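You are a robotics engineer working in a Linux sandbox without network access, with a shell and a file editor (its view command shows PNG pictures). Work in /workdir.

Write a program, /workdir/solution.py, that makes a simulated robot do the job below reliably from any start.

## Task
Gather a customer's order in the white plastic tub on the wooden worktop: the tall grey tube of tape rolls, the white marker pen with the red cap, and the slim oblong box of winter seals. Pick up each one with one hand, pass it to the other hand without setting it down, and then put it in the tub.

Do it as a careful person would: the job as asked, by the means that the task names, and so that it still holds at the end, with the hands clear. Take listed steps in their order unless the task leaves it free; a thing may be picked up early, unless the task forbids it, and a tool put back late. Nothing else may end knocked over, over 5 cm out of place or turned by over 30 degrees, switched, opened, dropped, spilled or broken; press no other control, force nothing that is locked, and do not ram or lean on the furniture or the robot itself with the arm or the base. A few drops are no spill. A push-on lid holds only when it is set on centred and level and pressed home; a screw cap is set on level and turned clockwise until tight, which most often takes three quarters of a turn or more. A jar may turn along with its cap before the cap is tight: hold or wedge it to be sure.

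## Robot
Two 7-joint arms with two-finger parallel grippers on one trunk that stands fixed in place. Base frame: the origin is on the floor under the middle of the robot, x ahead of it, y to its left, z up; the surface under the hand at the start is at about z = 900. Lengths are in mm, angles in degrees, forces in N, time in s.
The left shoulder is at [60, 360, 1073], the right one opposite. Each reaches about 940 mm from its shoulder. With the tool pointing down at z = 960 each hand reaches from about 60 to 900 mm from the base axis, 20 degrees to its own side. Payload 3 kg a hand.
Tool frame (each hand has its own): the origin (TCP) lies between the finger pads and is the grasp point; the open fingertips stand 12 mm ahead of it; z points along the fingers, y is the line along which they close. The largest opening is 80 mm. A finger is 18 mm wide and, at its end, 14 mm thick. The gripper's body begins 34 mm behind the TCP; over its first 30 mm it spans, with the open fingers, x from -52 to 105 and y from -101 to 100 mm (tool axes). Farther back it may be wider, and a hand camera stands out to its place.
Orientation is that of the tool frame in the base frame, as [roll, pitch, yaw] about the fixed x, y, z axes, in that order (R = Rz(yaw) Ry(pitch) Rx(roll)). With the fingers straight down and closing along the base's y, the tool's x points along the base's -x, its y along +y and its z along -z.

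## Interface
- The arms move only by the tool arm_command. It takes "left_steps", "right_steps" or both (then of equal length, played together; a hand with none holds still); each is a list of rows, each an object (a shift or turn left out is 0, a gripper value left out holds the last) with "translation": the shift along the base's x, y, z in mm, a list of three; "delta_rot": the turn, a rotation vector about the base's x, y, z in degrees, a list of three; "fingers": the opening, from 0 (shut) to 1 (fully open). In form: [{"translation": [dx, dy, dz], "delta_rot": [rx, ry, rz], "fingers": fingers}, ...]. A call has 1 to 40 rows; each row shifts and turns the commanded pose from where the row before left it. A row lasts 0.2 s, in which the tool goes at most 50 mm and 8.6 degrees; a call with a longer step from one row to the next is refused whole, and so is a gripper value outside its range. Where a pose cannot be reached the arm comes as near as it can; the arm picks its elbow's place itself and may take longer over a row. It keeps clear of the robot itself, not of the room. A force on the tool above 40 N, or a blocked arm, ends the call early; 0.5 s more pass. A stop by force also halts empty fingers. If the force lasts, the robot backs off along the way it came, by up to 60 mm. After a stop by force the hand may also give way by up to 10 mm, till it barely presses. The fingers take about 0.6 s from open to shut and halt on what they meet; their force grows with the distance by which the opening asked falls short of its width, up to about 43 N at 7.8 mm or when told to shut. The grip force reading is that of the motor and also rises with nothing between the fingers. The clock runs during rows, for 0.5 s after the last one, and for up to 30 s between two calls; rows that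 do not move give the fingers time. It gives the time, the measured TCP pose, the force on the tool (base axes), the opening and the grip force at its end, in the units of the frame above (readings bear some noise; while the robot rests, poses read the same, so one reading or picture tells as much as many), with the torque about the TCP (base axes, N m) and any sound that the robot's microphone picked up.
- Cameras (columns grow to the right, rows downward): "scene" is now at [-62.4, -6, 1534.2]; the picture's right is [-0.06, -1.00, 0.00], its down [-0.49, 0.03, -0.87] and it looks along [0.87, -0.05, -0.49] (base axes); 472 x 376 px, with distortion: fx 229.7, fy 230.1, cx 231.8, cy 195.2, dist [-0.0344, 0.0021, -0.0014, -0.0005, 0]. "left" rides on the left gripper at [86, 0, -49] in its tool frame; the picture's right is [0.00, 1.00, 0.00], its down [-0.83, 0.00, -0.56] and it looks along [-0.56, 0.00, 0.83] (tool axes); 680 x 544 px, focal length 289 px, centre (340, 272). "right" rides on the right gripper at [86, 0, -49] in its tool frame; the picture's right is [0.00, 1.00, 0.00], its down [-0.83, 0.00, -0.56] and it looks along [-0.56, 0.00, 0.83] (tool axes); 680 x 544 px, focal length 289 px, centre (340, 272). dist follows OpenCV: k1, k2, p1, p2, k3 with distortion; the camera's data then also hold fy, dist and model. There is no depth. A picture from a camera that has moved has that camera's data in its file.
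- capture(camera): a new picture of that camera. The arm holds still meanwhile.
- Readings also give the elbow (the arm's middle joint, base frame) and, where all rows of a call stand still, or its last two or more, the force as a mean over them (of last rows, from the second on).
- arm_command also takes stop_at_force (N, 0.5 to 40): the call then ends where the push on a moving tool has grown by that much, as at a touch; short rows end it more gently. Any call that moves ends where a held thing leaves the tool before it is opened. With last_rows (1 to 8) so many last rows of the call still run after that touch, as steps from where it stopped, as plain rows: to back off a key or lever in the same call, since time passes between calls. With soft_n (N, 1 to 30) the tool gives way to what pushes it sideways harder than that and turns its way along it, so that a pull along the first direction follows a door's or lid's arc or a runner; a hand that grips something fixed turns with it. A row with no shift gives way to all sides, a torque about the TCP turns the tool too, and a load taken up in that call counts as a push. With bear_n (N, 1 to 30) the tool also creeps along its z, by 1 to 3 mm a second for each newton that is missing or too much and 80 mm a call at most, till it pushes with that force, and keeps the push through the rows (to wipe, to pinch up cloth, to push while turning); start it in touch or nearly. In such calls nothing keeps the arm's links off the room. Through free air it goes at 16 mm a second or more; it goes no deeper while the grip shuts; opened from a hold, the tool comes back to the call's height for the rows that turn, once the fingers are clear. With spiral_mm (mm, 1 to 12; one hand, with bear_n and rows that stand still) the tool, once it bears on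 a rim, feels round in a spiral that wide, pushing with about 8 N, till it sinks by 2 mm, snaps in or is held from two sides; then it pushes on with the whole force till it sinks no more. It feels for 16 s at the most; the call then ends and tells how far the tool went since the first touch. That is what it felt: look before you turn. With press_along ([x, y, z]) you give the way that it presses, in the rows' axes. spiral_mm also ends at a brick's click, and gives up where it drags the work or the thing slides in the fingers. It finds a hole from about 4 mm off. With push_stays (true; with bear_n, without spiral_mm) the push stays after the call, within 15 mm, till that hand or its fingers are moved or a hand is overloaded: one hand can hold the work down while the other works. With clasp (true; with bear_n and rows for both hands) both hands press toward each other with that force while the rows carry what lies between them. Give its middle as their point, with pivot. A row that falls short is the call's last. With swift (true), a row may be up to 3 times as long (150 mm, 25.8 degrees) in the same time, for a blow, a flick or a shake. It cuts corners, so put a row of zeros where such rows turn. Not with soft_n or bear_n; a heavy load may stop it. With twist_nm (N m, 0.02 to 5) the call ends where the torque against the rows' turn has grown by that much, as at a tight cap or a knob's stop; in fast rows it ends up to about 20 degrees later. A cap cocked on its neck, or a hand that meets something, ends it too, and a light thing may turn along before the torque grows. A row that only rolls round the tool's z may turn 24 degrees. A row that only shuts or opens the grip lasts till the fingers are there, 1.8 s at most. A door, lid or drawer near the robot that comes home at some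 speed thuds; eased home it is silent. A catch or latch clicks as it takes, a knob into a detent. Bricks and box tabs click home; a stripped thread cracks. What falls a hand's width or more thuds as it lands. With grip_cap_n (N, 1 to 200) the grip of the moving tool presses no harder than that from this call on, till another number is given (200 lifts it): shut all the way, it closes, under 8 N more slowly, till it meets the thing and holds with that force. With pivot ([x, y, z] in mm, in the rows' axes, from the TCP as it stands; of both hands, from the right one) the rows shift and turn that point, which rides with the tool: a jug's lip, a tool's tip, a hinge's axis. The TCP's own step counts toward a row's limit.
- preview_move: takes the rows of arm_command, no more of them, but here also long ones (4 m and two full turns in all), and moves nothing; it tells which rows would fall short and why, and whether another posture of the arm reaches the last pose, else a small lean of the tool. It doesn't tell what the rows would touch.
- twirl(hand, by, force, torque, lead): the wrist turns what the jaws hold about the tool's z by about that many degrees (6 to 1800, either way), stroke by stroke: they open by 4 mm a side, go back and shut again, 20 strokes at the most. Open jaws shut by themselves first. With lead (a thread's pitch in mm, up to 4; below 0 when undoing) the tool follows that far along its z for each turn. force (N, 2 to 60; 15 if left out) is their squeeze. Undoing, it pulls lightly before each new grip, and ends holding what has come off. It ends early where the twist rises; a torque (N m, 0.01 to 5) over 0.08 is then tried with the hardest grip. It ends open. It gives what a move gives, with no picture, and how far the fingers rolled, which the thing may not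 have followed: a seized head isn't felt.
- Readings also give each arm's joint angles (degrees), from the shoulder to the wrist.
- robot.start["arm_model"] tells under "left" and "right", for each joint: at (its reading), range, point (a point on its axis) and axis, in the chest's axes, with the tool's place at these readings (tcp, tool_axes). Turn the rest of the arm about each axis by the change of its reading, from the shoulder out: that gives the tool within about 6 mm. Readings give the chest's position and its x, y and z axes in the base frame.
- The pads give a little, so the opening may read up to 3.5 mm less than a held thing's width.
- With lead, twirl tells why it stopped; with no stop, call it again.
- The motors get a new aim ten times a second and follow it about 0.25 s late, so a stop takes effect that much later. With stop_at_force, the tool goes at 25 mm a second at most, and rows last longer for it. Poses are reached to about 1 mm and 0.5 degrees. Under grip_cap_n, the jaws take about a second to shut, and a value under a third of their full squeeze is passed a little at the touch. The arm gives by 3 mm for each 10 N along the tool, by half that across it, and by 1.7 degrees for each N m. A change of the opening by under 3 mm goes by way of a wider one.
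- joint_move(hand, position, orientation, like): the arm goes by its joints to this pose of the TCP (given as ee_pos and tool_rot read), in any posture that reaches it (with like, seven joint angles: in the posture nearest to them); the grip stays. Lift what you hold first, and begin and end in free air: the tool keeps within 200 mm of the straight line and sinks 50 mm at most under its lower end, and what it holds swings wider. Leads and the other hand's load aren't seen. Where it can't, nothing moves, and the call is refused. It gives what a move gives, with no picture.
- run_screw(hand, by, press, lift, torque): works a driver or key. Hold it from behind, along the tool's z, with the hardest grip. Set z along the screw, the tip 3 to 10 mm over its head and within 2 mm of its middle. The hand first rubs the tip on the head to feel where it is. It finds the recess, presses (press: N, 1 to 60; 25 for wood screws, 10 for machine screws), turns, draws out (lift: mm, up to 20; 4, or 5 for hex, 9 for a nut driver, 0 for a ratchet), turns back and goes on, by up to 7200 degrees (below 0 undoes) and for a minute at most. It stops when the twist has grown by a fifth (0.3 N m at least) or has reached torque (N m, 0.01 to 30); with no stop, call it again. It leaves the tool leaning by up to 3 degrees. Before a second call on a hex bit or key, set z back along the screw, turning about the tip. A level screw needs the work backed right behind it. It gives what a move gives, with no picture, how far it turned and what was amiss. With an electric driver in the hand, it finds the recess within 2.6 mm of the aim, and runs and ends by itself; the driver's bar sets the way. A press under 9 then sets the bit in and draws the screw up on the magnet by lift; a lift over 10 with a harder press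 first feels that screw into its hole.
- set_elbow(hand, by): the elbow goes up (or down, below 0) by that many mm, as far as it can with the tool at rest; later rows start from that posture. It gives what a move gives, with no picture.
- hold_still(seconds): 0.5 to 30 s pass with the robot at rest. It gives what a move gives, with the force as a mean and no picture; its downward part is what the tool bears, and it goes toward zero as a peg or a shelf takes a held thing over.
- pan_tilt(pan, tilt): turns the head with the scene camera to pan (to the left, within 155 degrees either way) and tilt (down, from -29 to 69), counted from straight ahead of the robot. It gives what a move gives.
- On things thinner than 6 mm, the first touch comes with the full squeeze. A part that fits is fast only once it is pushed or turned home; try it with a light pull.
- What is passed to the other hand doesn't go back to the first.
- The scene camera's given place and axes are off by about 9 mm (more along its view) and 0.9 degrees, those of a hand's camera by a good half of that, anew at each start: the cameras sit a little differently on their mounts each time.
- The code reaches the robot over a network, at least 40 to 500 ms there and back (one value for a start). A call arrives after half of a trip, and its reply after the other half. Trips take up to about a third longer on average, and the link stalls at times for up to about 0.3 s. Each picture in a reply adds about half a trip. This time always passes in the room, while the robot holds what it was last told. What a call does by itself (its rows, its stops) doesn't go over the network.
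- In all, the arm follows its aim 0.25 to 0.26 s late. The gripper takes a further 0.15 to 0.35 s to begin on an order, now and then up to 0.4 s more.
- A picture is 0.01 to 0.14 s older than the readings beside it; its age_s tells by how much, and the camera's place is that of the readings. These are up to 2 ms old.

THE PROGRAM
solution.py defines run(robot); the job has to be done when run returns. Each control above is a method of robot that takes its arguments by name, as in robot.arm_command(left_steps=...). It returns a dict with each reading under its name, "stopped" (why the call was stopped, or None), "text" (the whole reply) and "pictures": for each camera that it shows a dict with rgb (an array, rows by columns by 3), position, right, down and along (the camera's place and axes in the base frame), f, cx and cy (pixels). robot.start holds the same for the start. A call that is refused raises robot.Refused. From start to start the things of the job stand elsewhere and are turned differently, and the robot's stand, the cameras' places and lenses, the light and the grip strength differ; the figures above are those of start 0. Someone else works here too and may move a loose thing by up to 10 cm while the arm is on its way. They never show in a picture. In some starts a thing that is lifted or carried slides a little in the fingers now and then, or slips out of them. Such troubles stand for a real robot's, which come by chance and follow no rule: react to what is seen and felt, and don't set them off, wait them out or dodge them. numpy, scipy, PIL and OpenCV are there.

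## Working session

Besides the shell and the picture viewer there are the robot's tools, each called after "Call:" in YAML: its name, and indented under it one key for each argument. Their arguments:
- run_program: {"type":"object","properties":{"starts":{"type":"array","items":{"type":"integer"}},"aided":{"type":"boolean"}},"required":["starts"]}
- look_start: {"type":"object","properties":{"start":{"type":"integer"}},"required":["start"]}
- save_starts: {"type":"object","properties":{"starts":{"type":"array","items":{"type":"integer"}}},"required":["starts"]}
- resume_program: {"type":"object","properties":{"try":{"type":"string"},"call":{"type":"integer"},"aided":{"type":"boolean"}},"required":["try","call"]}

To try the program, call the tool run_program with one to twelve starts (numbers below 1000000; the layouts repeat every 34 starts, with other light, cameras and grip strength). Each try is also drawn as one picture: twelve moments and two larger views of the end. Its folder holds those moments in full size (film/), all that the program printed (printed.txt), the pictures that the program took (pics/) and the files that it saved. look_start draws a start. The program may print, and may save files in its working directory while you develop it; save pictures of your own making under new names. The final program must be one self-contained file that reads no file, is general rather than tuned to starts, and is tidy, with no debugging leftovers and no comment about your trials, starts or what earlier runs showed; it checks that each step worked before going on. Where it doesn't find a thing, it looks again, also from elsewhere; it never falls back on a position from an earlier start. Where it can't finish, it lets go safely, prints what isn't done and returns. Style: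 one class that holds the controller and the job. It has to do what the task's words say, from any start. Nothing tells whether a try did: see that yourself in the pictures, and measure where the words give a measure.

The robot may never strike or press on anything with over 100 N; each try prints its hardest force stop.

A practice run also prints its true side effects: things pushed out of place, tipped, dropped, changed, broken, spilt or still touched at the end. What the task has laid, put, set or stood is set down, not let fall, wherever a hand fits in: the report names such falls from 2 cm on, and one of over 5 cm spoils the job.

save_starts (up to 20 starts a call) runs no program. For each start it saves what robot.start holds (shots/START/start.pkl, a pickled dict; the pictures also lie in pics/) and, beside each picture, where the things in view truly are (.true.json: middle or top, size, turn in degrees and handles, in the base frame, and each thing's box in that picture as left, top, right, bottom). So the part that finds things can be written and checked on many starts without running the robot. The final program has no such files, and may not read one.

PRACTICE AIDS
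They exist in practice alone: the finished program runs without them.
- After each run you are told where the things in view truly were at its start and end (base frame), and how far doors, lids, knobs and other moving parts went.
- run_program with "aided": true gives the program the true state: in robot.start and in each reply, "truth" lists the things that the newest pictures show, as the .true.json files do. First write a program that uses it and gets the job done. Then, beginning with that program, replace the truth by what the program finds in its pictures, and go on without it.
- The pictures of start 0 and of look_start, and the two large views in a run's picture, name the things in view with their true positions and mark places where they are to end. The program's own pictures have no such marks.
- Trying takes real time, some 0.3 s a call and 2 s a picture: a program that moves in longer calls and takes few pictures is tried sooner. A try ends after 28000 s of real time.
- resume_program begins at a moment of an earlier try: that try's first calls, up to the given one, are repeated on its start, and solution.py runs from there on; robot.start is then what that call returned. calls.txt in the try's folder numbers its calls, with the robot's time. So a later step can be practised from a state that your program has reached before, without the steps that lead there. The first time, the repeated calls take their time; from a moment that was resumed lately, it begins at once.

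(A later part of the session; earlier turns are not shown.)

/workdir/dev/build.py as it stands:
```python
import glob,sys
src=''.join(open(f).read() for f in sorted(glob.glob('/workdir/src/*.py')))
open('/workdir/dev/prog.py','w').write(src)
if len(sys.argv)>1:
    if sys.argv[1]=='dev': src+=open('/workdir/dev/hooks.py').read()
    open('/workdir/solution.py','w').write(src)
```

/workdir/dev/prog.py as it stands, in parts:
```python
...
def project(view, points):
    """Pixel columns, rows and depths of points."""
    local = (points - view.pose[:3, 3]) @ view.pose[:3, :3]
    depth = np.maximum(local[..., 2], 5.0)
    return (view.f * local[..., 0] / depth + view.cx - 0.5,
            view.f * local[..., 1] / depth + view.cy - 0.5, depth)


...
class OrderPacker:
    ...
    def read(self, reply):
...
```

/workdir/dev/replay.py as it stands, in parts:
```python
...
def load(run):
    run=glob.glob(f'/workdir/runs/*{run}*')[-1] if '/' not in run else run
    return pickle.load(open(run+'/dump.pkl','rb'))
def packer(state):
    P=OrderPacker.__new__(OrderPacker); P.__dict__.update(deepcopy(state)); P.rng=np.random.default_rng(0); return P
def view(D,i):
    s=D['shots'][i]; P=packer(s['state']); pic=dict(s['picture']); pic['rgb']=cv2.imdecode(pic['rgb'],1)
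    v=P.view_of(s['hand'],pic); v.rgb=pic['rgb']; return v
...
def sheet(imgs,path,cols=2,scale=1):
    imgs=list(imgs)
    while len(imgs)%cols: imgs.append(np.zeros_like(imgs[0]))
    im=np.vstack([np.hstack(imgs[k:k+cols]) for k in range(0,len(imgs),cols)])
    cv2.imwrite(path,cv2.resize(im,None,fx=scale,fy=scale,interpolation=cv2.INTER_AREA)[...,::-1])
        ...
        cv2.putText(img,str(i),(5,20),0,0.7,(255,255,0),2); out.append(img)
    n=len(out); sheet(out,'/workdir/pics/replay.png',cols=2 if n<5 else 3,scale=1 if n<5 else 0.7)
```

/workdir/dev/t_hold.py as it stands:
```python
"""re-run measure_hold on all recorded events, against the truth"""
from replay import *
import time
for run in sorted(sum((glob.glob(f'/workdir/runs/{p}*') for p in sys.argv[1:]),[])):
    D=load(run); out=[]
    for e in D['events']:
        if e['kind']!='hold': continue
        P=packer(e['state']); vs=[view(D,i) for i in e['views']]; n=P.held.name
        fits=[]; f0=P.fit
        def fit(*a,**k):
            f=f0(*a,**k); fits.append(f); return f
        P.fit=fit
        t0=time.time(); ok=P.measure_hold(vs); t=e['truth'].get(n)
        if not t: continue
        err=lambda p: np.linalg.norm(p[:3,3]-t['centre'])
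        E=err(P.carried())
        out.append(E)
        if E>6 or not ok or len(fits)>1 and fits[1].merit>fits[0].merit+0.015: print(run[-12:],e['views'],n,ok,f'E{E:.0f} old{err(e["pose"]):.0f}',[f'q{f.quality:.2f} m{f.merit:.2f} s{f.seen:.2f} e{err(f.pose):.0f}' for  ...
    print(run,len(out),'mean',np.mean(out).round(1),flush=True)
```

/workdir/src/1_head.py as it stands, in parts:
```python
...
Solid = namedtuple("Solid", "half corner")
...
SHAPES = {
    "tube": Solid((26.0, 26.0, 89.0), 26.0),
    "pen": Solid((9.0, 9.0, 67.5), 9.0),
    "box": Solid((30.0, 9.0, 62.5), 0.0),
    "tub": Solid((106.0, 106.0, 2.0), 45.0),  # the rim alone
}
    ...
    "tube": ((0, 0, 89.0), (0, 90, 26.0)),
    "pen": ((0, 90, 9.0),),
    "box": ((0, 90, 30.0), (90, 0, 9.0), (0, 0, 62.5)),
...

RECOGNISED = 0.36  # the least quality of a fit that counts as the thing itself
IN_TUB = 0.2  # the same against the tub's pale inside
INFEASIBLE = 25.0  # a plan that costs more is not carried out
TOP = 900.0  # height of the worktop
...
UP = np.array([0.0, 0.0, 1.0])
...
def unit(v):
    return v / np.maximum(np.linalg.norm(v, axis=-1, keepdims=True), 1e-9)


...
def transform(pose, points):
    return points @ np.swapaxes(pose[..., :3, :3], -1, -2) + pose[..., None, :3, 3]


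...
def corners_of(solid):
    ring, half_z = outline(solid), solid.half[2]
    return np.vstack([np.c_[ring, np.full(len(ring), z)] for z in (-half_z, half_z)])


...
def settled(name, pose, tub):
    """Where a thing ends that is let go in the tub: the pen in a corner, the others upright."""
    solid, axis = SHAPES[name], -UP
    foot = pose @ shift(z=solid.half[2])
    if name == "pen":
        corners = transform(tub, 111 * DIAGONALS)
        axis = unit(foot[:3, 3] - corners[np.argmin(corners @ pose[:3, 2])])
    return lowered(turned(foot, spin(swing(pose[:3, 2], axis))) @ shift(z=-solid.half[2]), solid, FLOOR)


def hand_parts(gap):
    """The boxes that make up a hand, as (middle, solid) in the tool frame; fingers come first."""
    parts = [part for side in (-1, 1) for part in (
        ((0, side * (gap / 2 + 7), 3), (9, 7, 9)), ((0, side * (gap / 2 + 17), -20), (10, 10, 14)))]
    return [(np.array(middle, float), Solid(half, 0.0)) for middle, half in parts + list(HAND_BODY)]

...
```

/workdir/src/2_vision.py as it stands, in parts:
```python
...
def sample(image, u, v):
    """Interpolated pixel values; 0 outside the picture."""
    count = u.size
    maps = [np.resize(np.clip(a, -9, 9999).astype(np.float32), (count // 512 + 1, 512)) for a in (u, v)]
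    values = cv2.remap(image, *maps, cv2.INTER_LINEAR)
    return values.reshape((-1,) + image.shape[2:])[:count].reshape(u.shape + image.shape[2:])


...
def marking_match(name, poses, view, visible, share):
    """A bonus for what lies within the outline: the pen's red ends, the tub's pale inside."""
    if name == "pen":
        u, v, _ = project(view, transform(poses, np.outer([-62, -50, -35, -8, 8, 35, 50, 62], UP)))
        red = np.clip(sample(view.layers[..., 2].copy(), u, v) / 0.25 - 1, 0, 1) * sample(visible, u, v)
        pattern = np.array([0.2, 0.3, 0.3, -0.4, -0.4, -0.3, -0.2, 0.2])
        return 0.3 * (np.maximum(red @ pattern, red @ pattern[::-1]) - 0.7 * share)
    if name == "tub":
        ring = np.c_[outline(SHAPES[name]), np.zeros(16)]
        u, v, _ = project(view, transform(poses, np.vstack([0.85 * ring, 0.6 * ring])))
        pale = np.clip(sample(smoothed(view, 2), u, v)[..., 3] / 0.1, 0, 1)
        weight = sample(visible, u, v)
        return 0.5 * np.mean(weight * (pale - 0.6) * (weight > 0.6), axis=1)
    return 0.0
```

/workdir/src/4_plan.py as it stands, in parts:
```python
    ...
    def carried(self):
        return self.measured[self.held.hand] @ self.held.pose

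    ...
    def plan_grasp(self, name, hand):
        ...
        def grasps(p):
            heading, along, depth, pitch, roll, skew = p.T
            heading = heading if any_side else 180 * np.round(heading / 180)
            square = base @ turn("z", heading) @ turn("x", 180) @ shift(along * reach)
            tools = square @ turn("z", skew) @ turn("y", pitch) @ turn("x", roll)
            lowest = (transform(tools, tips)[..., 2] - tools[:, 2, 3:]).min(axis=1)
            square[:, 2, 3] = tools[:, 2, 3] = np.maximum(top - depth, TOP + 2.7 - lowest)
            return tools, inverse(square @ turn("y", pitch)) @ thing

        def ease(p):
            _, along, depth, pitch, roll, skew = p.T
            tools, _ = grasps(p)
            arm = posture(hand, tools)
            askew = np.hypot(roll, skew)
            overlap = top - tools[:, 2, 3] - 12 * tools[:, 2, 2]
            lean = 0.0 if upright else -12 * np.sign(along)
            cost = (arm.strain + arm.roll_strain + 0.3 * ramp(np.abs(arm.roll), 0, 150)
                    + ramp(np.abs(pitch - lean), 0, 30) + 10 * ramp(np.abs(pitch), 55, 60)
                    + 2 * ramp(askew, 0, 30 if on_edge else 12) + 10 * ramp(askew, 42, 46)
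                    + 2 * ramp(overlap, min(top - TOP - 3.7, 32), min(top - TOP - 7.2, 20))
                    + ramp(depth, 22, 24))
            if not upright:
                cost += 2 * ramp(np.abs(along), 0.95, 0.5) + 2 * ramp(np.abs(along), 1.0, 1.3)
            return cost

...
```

```bash
cd /workdir && grep -E "fit (tub|box|tube) |search" runs/012_start7/log.txt | cut -c1-120 | head -24; cat > dev/zoom.py <<'E'
"""zoomed overlays: python3 zoom.py RUN name idx... (green fit, red truth)"""
from replay import *
D=load(sys.argv[1]); name=sys.argv[2]; out=[]
for i in map(int,sys.argv[3:]):
    v=view(D,i); pose=None
    for e in D['events']:
        if i in e['views']:
            if e.get('name')==name and e.get('fit'): pose=e['fit'].pose
            if 'pose' in e and e['state']['held'].name==name: pose=e['pose']
    t=D['shots'][i]['truth'][name]; true=pose.copy(); true[:3,3]=t['centre']
    u,w,d=project(v,transform(pose,corners_of(SHAPES[name]))); c=np.array([(u.min()+u.max())/2,(w.min()+w.max())/2]); h=max(np.ptp(u),np.ptp(w))/2+30; h=min(h,300)
    k=300/h; M=np.array([[k,0,300-k*c[0]],[0,k,300-k*c[1]]]); img=cv2.warpAffine(v.rgb,M,(600,600),flags=cv2.INTER_CUBIC)
    for p,col in ((pose,(0,255,0)),(true,(0,0,255))):
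        u,w,d=project(v,transform(p,corners_of(SHAPES[name]))); cv2.polylines(img,[cv2.convexHull((np.c_[u,w,np.ones(len(u))]@M.T).astype(np.int32))],True,col,1)
    cv2.putText(img,str(i),(5,20),0,0.7,(255,255,0),2); out.append(img)
    print(i,D['shots'][i]['hand'],D['shots'][i]['state']['mount'][D['shots'][i]['hand']][:3,3])
sheet(out,'/workdir/pics/replay.png',cols=2)
E
cd dev; OPENBLAS_NUM_THREADS=1 python3 zoom.py 012_start7 pen 21 22 35 36
```

```text
   4.7 c6   search tub [2, 3] q0.76 s0.73 [ 739.7  370.9 1008. ] err [-1.3 -0.1  0. ] 0
   4.7 c6   search tube [2, 3] q0.41 s0.91 [ 639.2 -226.6  989. ] err [-0.8 -0.6  0. ] 0
   4.7 c6   search pen [2, 3] q0.57 s1.00 [ 577.5 -106.9  909. ] err [-0.5  0.1  0. ] -0
   4.7 c6   search box [2, 3] q0.52 s1.00 [ 864.  -154.3  930. ] err [-2.  -2.3  0. ] -1
  29.7 c11    fit tube [4] q0.59 s1.00 err [2.6 0.3 0. ] 0
  29.7 c11    fit box [4] q0.82 s0.68 err [7.6 1.  0. ] -1 BIG
  39.2 c16    fit tube [5] q0.69 s0.72 err [ 4.1  0.6 -0.2] 1
  39.2 c16    fit tube [5] q0.53 s0.84 err [  7.    0.9 -25.2] 1 BIG
  55.0 c22    fit tube [6, 7] q0.72 s0.82 err [ 0.6 -5.2 -2.9] 2
  55.0 c22    fit tube [6, 7] q0.72 s0.82 err [ 0.6 -5.1 -3. ] 2
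  61.4 c26    fit tube [8, 9] q0.64 s0.83 err [ 0.4 -6.  -3.3] 0
  61.4 c26    fit tube [8, 9] q0.65 s0.81 err [ 0.2 -5.6 -2.3] -1
  95.9 c38    fit tube [10, 11] q0.29 s0.73 err [-1.1 -1.5 -1.6] 1
  95.9 c38    fit tube [10, 11] q0.34 s0.70 err [-2.1 -1.2  7.8] 2 BIG
  95.9 c38    fit tub [10, 11] q0.69 s0.84 err [ 0.7 -0.5  0. ] 0
  95.9 c38    fit box [10, 11] q0.75 s0.24 err [2.8 1.1 0. ] -0
 165.3 c73    fit tub [16, 17] q0.71 s0.72 err [-1.2  0.1  0. ] 0
 165.3 c73    fit box [16, 17] q0.52 s1.00 err [-3.1 -2.   0. ] -0
 165.3 c73  search tube [16, 17] q0.48 s0.34 [901.5 440.9 926. ] err [122.5  38.9 -67. ] 90 BIG
 165.3 c73  search pen [16, 17] q0.86 s1.00 [613.4 -99.1 909. ] err [ 4.4 -1.1  0. ] -1
 218.3 c90    fit tub [19, 20] q0.71 s0.73 err [-1.1  0.   0. ] 0
 218.3 c90    fit box [19, 20] q0.53 s1.00 err [ 7.  -1.9  0. ] 1 BIG
 218.3 c90    fit tube [19, 20] q0.49 s0.40 err [123.   38.1 -67. ] 90 BIG
 218.3 c90  search pen [19, 20] q0.87 s1.00 [618.  -98.2 909. ] err [ 5.  -1.2  0. ] -0
21 right [-1.6 -5.9  3. ]
22 right [-1.6 -5.9  3. ]
35 left [-1.9  3.7 -3. ]
36 right [-1.6 -5.9  3. ]
```

View /workdir/pics/replay.png

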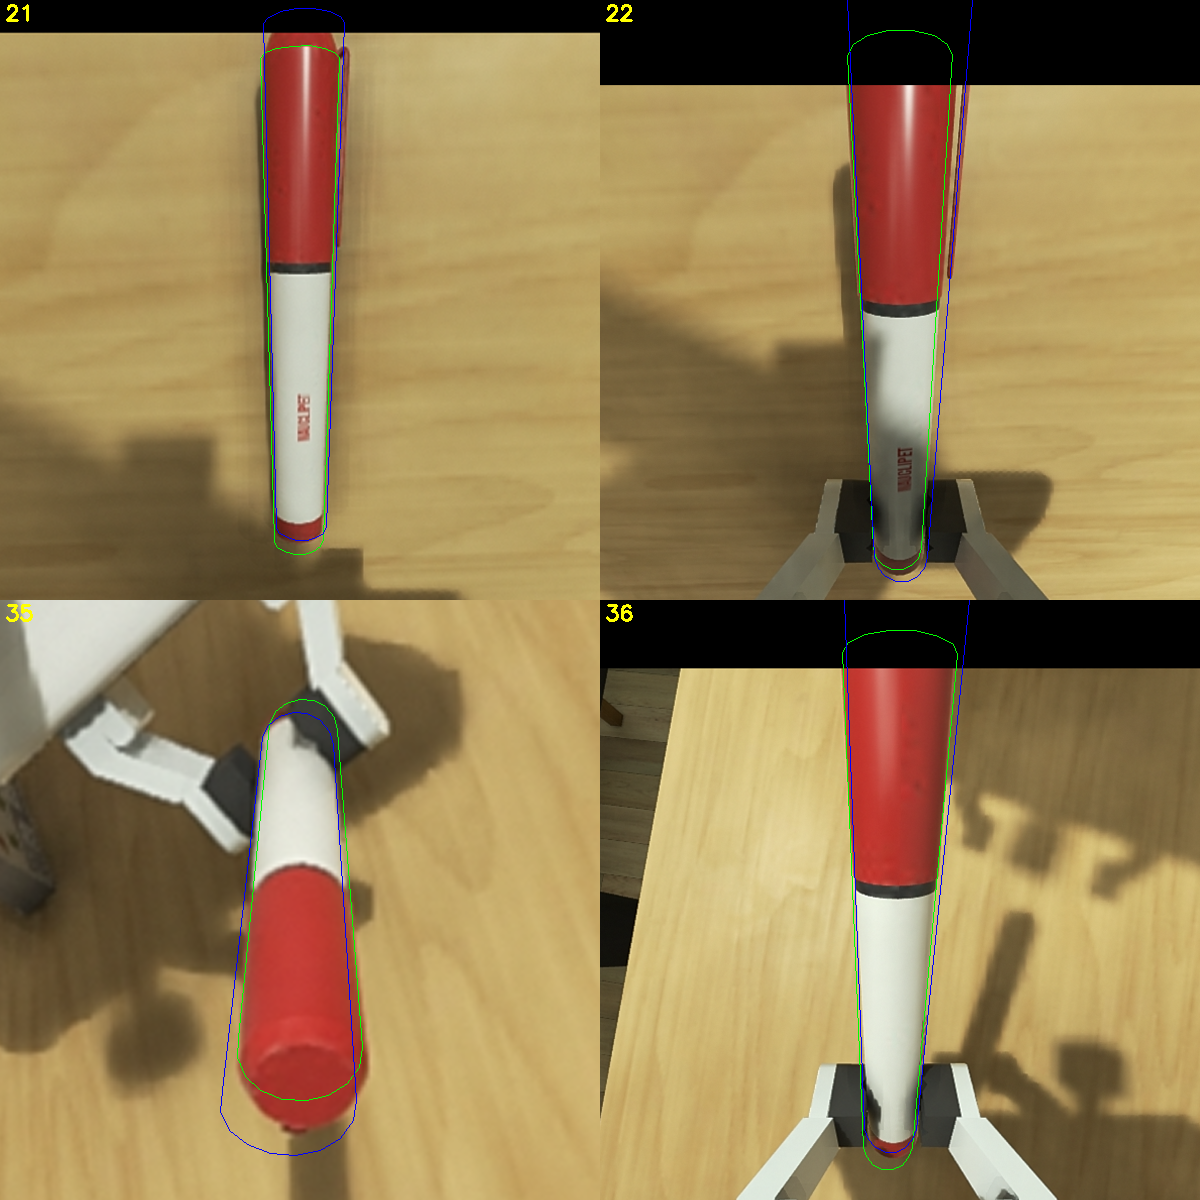

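```bash
cd /workdir/dev && cat > penprof.py <<'E'
from replay import *
rows=[]
for run in ('012_start9','012_start29','012_start25','012_start21','008_start17','008_start22','008_start50','011_start23'):
    D=load(run)
    for i,s in enumerate(D['shots']):
        t=s['truth'].get('pen')
        if not t or t['centre'][2]>911 or s['state']['held'] is not None or i<2: continue
        v=view(D,i); c=np.array(t['centre'])
        if np.linalg.norm(v.pose[:3,3]-c)>200: continue
        a=np.array([np.cos(np.radians(t['yaw'])),np.sin(np.radians(t['yaw'])),0]); sight=unit(c-v.pose[:3,3]); b=unit(np.cross(a,sight))
        z,y=np.meshgrid(np.arange(-80,80,.125),np.arange(-16,16,.125))
        u,w,_=project(v,c+z[...,None]*a+y[...,None]*b)
        img=cv2.remap(v.rgb,u.astype('f4'),w.astype('f4'),cv2.INTER_CUBIC)
        for k in (-67.5,0,67.5): cv2.line(img,(int((k+80)*8),0),(int((k+80)*8),40),(0,0,255),1)
        for k in (-9,-8,8,9): 
            for x in range(0,1280,40): cv2.line(img,(x,int((k+16)*8)),(x+10,int((k+16)*8)),(0,0,255),1)
        rows.append(img); print(run,i,sight@a); break
sheet(rows[:5],'/workdir/pics/replay.png',cols=1)
E
OPENBLAS_NUM_THREADS=1 python3 penprof.py
```

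```text
012_start9 16 0.2613911812042987
012_start29 14 0.17933676168486481
012_start25 16 -0.1904541614867154
012_start21 14 -0.1793263423105333
008_start17 17 -0.7705419917385871
008_start22 16 -0.7833467428746006
008_start50 16 -0.77516524010602
011_start23 16 0.25963730214695546
```

View /workdir/pics/replay.png

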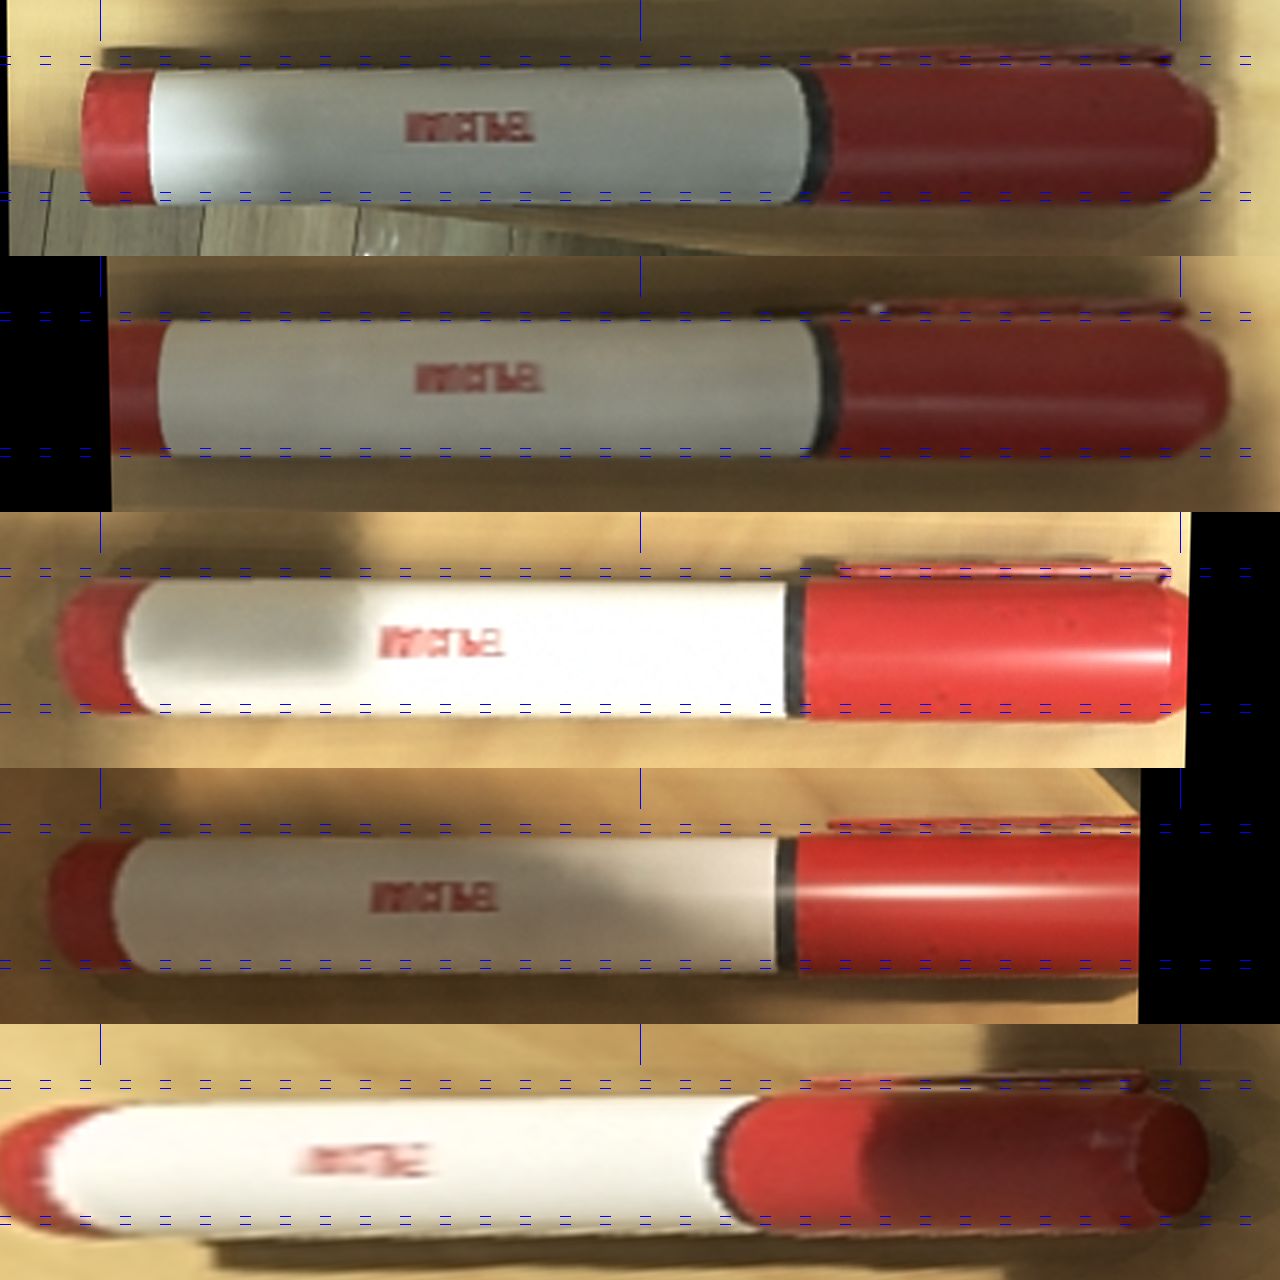

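```bash
cd /workdir && python3 - <<'E'
def sub(path, old, new, count=1):
    s=open(path).read(); assert s.count(old)>=1, (path, old); open(path,'w').write(s.replace(old,new,count))
sub('src/1_head.py','"pen": Solid((9.0, 9.0, 67.5), 9.0)','"pen": Solid((8.4, 8.4, 67.5), 8.4)')
sub('src/1_head.py','"pen": ((0, 90, 9.0),)','"pen": ((0, 90, 8.6),)')
sub('src/4_plan.py','TOP + 2.7 - lowest','TOP + 1.8 - lowest')
sub('src/4_plan.py','min(top - TOP - 3.7, 32), min(top - TOP - 7.2, 20)','min(top - TOP - 3, 32), min(top - TOP - 6.5, 20)')
s=open('dev/t_hold.py').read()
s=s.replace("        P=packer(e['state']);","        if os.environ.get('N') and e['state']['held'].name!=os.environ['N']: continue\n        P=packer(e['state']);").replace("import time","import time,os").replace("if E>6 or not ok or len(fits)>1 and fits[1].merit>fits[0].merit+0.015:","if E>5 or not ok:")
s=s.replace("""f'{time.time()-t0:.1f}s')""","""P.carried()[:3,3]-t['centre'])""").replace("np.mean(out).round(1)","np.mean(out).round(1),np.array(out)")
open('dev/t_hold.py','w').write(s)
E
python3 dev/build.py; cd dev; export OPENBLAS_NUM_THREADS=1; (N=pen python3 t_hold.py 012 > /tmp/a.txt &  N=pen python3 t_hold.py 008 011 007 > /tmp/b.txt; wait); cat /tmp/a.txt /tmp/b.txt
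```

```text
/012_start21 [15] pen True E13 old12 ['q0.87 m0.75 s0.76 e13', 'q0.95 m0.78 s0.72 e13'] [ 9.9  6.9 -4.1]
/012_start21 [16, 17] pen True E13 old13 ['q0.75 m0.71 s0.86 e13', 'q0.77 m0.72 s0.87 e13'] [ -0.5 -10.3  -8.4]
/012_start21 [18, 19] pen True E14 old13 ['q0.80 m0.75 s0.86 e14', 'q0.81 m0.76 s0.87 e14'] [ -0.3 -10.3  -8.8]
/012_start21 [20, 21] pen True E18 old17 ['q0.42 m0.39 s0.75 e18', 'q0.42 m0.39 s0.76 e20'] [  7.5  -1.6 -16.6]
/workdir/runs/012_start21 4 mean 14.5 [12.8 13.3 13.5 18.2]
/012_start25 [17] pen True E9 old9 ['q0.89 m0.75 s0.74 e9', 'q0.91 m0.77 s0.74 e14'] [ 5.7 -6.2 -2. ]
/012_start25 [18, 19] pen True E9 old13 ['q0.72 m0.68 s0.88 e9', 'q0.75 m0.70 s0.85 e13'] [ 0.9 -6.7 -6.6]
/012_start25 [20, 21] pen True E10 old9 ['q0.78 m0.74 s0.88 e10', 'q0.79 m0.73 s0.85 e9'] [ 1.5 -7.3 -6.8]
/012_start25 [22, 23] pen True E14 old14 ['q0.38 m0.35 s0.71 e14', 'q0.37 m0.35 s0.72 e14'] [ -2.2   2.6 -13.3]
/workdir/runs/012_start25 4 mean 10.5 [ 8.7  9.5 10.1 13.7]
/012_start28 [18, 19] pen True E5 old6 ['q0.75 m0.65 s0.76 e5', 'q0.75 m0.65 s0.76 e5'] [-0.8 -3.6 -3.7]
/012_start28 [20, 21] pen True E10 old10 ['q0.46 m0.43 s0.75 e10', 'q0.47 m0.44 s0.78 e14'] [ 1.   0.8 -9.8]
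/workdir/runs/012_start28 4 mean 5.4 [3.  3.3 5.2 9.9]
/workdir/runs/012_start29 4 mean 1.9 [2.7 2.4 0.7 1.8]
s/012_start7 [15] pen True E9 old10 ['q1.01 m0.80 s0.69 e9', 'q0.82 m0.72 s0.79 e11'] [5.5 7.  0.4]
s/012_start7 [22] pen True E11 old10 ['q0.93 m0.79 s0.75 e11', 'q0.92 m0.79 s0.76 e15'] [10.6 -1.5 -0.8]
s/012_start7 [26] pen True E12 old11 ['q0.93 m0.79 s0.75 e12', 'q0.92 m0.79 s0.76 e12'] [11.4 -1.5 -2.8]
s/012_start7 [30] pen True E10 old11 ['q0.91 m0.77 s0.74 e10', 'q0.94 m0.79 s0.74 e13'] [ 9.7 -1.3 -2.4]
s/012_start7 [34] pen True E12 old12 ['q0.93 m0.79 s0.75 e12', 'q0.97 m0.83 s0.76 e17'] [ 9.5 -6.5 -1.2]
s/012_start7 [35, 36] pen True E11 old12 ['q0.79 m0.74 s0.87 e11', 'q0.81 m0.75 s0.86 e15'] [-0.  -9.3 -4.9]
s/012_start7 [37, 38] pen True E10 old10 ['q0.87 m0.82 s0.87 e10', 'q0.86 m0.80 s0.87 e10'] [ 0.3 -8.5 -4.9]
s/012_start7 [39, 40] pen True E6 old6 ['q0.37 m0.34 s0.64 e6', 'q0.37 m0.34 s0.64 e6'] [ 3.4  1.1 -4.5]
s/012_start7 [41, 42] pen True E5 old6 ['q0.40 m0.36 s0.65 e5', 'q0.40 m0.36 s0.65 e5'] [ 2.6  1.5 -4.1]
/workdir/runs/012_start7 9 mean 9.4 [ 8.9 10.8 11.8 10.1 11.6 10.6  9.8  5.7  5.1]
/workdir/runs/012_start9 4 mean 2.1 [2.3 1.7 2.5 1.9]
/007_start16 [20] pen True E17 old22 ['q0.82 m0.58 s0.54 e17', 'q0.87 m0.65 s0.60 e15'] [-1.9 -2.8 16.7]
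/007_start16 [25, 26] pen True E7 old7 ['q0.65 m0.53 s0.66 e7', 'q0.66 m0.54 s0.66 e12'] [-0.  -0.4  7.4]
/007_start16 [27, 28] pen True E6 old8 ['q0.76 m0.61 s0.67 e6', 'q0.76 m0.62 s0.67 e5'] [0.  0.1 5.8]
/workdir/runs/007_start16 7 mean 6.1 [17.   2.7  7.4  5.8  3.2  4.1  2.2]
/007_start17 [23, 24] pen True E11 old5 ['q0.31 m0.29 s0.51 e6', 'q0.40 m0.34 s0.53 e11'] [10.4 -1.7 -2.4]
/workdir/runs/007_start17 4 mean 4.4 [ 3.5  2.1  0.9 10.8]
/007_start19 [18] pen True E5 old7 ['q0.72 m0.59 s0.67 e5', 'q0.76 m0.60 s0.63 e2'] [-1.5 -0.6 -4.8]
/workdir/runs/007_start19 4 mean 3.4 [5.1 1.6 2.2 4.7]
/007_start22 [17] pen True E6 old6 ['q0.82 m0.75 s0.84 e6', 'q0.83 m0.75 s0.83 e6'] [ 4.7  1.7 -3.3]
/workdir/runs/007_start22 4 mean 4.2 [6.  2.7 3.9 4.4]
/workdir/runs/007_start5 4 mean 2.2 [2.1 2.9 1.7 2.2]
/workdir/runs/007_start50 5 mean 2.3 [2.3 1.9 2.5 1.7 2.8]
/workdir/runs/008_start16 4 mean 3.0 [2.9 4.5 2.6 1.8]
/workdir/runs/008_start17 4 mean 3.4 [3.4 4.7 3.9 1.7]
/008_start22 [21, 22] pen True E7 old2 ['q0.67 m0.61 s0.81 e7', 'q0.71 m0.65 s0.81 e7'] [1.3 6.2 2.9]
/workdir/runs/008_start22 4 mean 4.4 [2.7 7.  4.8 2.9]
/workdir/runs/008_start50 4 mean 2.2 [3.2 3.  1.3 1.2]
/011_start23 [22, 23] pen True E6 old3 ['q0.26 m0.27 s0.76 e3', 'q0.30 m0.30 s0.75 e6'] [1.  0.6 5.5]
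/workdir/runs/011_start23 4 mean 3.6 [3.1 2.5 3.1 5.7]
```

```bash
cd /workdir && python3 - <<'E'
s=open('src/2_vision.py').read()
old=s[s.index('    if name == "pen":\n        u, v, _ = project'):s.index('    if name == "tub":\n        ring')]
new='''    if name == "pen":
        along = np.r_[PEN_CAP + np.array([-60, -26, -12, -6, -3, -1, 1, 3, 6, 12, 26, 40]), -56, -64]
        pattern = np.where((along > PEN_CAP) | (along < -60), 1.0, -1.2) / 7
        axis, direction = transform(poses, np.outer(np.r_[along, -along], UP)), poses[:, None, :3, 2]
        side = unit(np.cross(direction, view.pose[:3, 3] - axis))
        front = axis + 7 * np.cross(side, direction)
        u, v, _ = project(view, np.stack([front + 4 * side, front - 4 * side]))
        red = np.clip(sample(view.layers, u, v)[..., 2] / 0.3 - 0.7, 0, 1) * sample(visible, u, v)
        either_way = red.mean(axis=0).reshape(len(poses), 2, -1) @ pattern
        return 0.4 * (either_way.max(axis=1) - 0.7 * share)
'''
open('src/2_vision.py','w').write(s.replace(old,new))
s=open('src/1_head.py').read()
s=s.replace('''
RECOGNISED =''','''PEN_CAP = 21.0  # how far from the pen's middle its red cap begins

RECOGNISED =''',1)
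open('src/1_head.py','w').write(s)
E
python3 dev/build.py; cd dev; export OPENBLAS_NUM_THREADS=1; (N=pen python3 t_hold.py 012 > /tmp/a.txt &  N=pen python3 t_hold.py 008 011 007 > /tmp/b.txt; wait); cat /tmp/a.txt /tmp/b.txt
```

```text
/workdir/runs/012_start21 4 mean 2.8 [4.1 2.1 2.7 2.3]
/workdir/runs/012_start25 4 mean 2.6 [1.9 2.1 2.2 4.3]
/workdir/runs/012_start28 4 mean 2.3 [2.1 2.2 2.2 2.9]
/workdir/runs/012_start29 4 mean 1.2 [1.6 0.9 0.7 1.5]
s/012_start7 [35, 36] pen True E6 old12 ['q0.79 m0.72 s0.84 e9', 'q0.84 m0.76 s0.83 e6'] [-0.7 -5.1 -2.2]
s/012_start7 [39, 40] pen True E6 old6 ['q0.37 m0.33 s0.63 e6', 'q0.37 m0.34 s0.63 e2'] [ 4.1  1.3 -4.6]
s/012_start7 [41, 42] pen True E5 old6 ['q0.39 m0.35 s0.64 e5', 'q0.39 m0.35 s0.64 e6'] [ 2.6  1.6 -4.2]
/workdir/runs/012_start7 9 mean 3.4 [2.  1.2 3.4 3.  2.1 5.6 1.5 6.3 5.2]
/workdir/runs/012_start9 4 mean 2.1 [2.4 2.  2.3 1.8]
/007_start16 [20] pen True E7 old22 ['q0.75 m0.55 s0.56 e18', 'q0.90 m0.74 s0.71 e7'] [-6.  -1.1  4.3]
/workdir/runs/007_start16 7 mean 4.0 [7.4 2.9 4.  4.2 3.8 3.1 2.3]
/workdir/runs/007_start17 4 mean 1.5 [1.9 1.  0.7 2.4]
/workdir/runs/007_start19 4 mean 2.2 [2.2 2.  2.3 2.2]
/workdir/runs/007_start22 4 mean 2.0 [2.3 1.7 1.8 2.4]
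/workdir/runs/007_start5 4 mean 1.9 [1.9 1.6 1.4 2.6]
/workdir/runs/007_start50 5 mean 1.9 [2.7 1.9 1.4 1.7 1.7]
/008_start16 [21] pen True E8 old1 ['q0.60 m0.58 s0.89 e8', 'q0.60 m0.59 s0.91 e12'] [ 7.1 -3.  -2.8]
/workdir/runs/008_start16 4 mean 4.2 [8.2 3.7 2.  2.7]
/workdir/runs/008_start17 4 mean 2.2 [2.3 3.4 1.8 1.3]
/workdir/runs/008_start22 4 mean 2.4 [2.5 2.6 1.7 2.7]
/workdir/runs/008_start50 4 mean 2.2 [4.4 1.6 1.3 1.6]
/workdir/runs/011_start23 4 mean 2.8 [1.7 3.  2.2 4.2]
```

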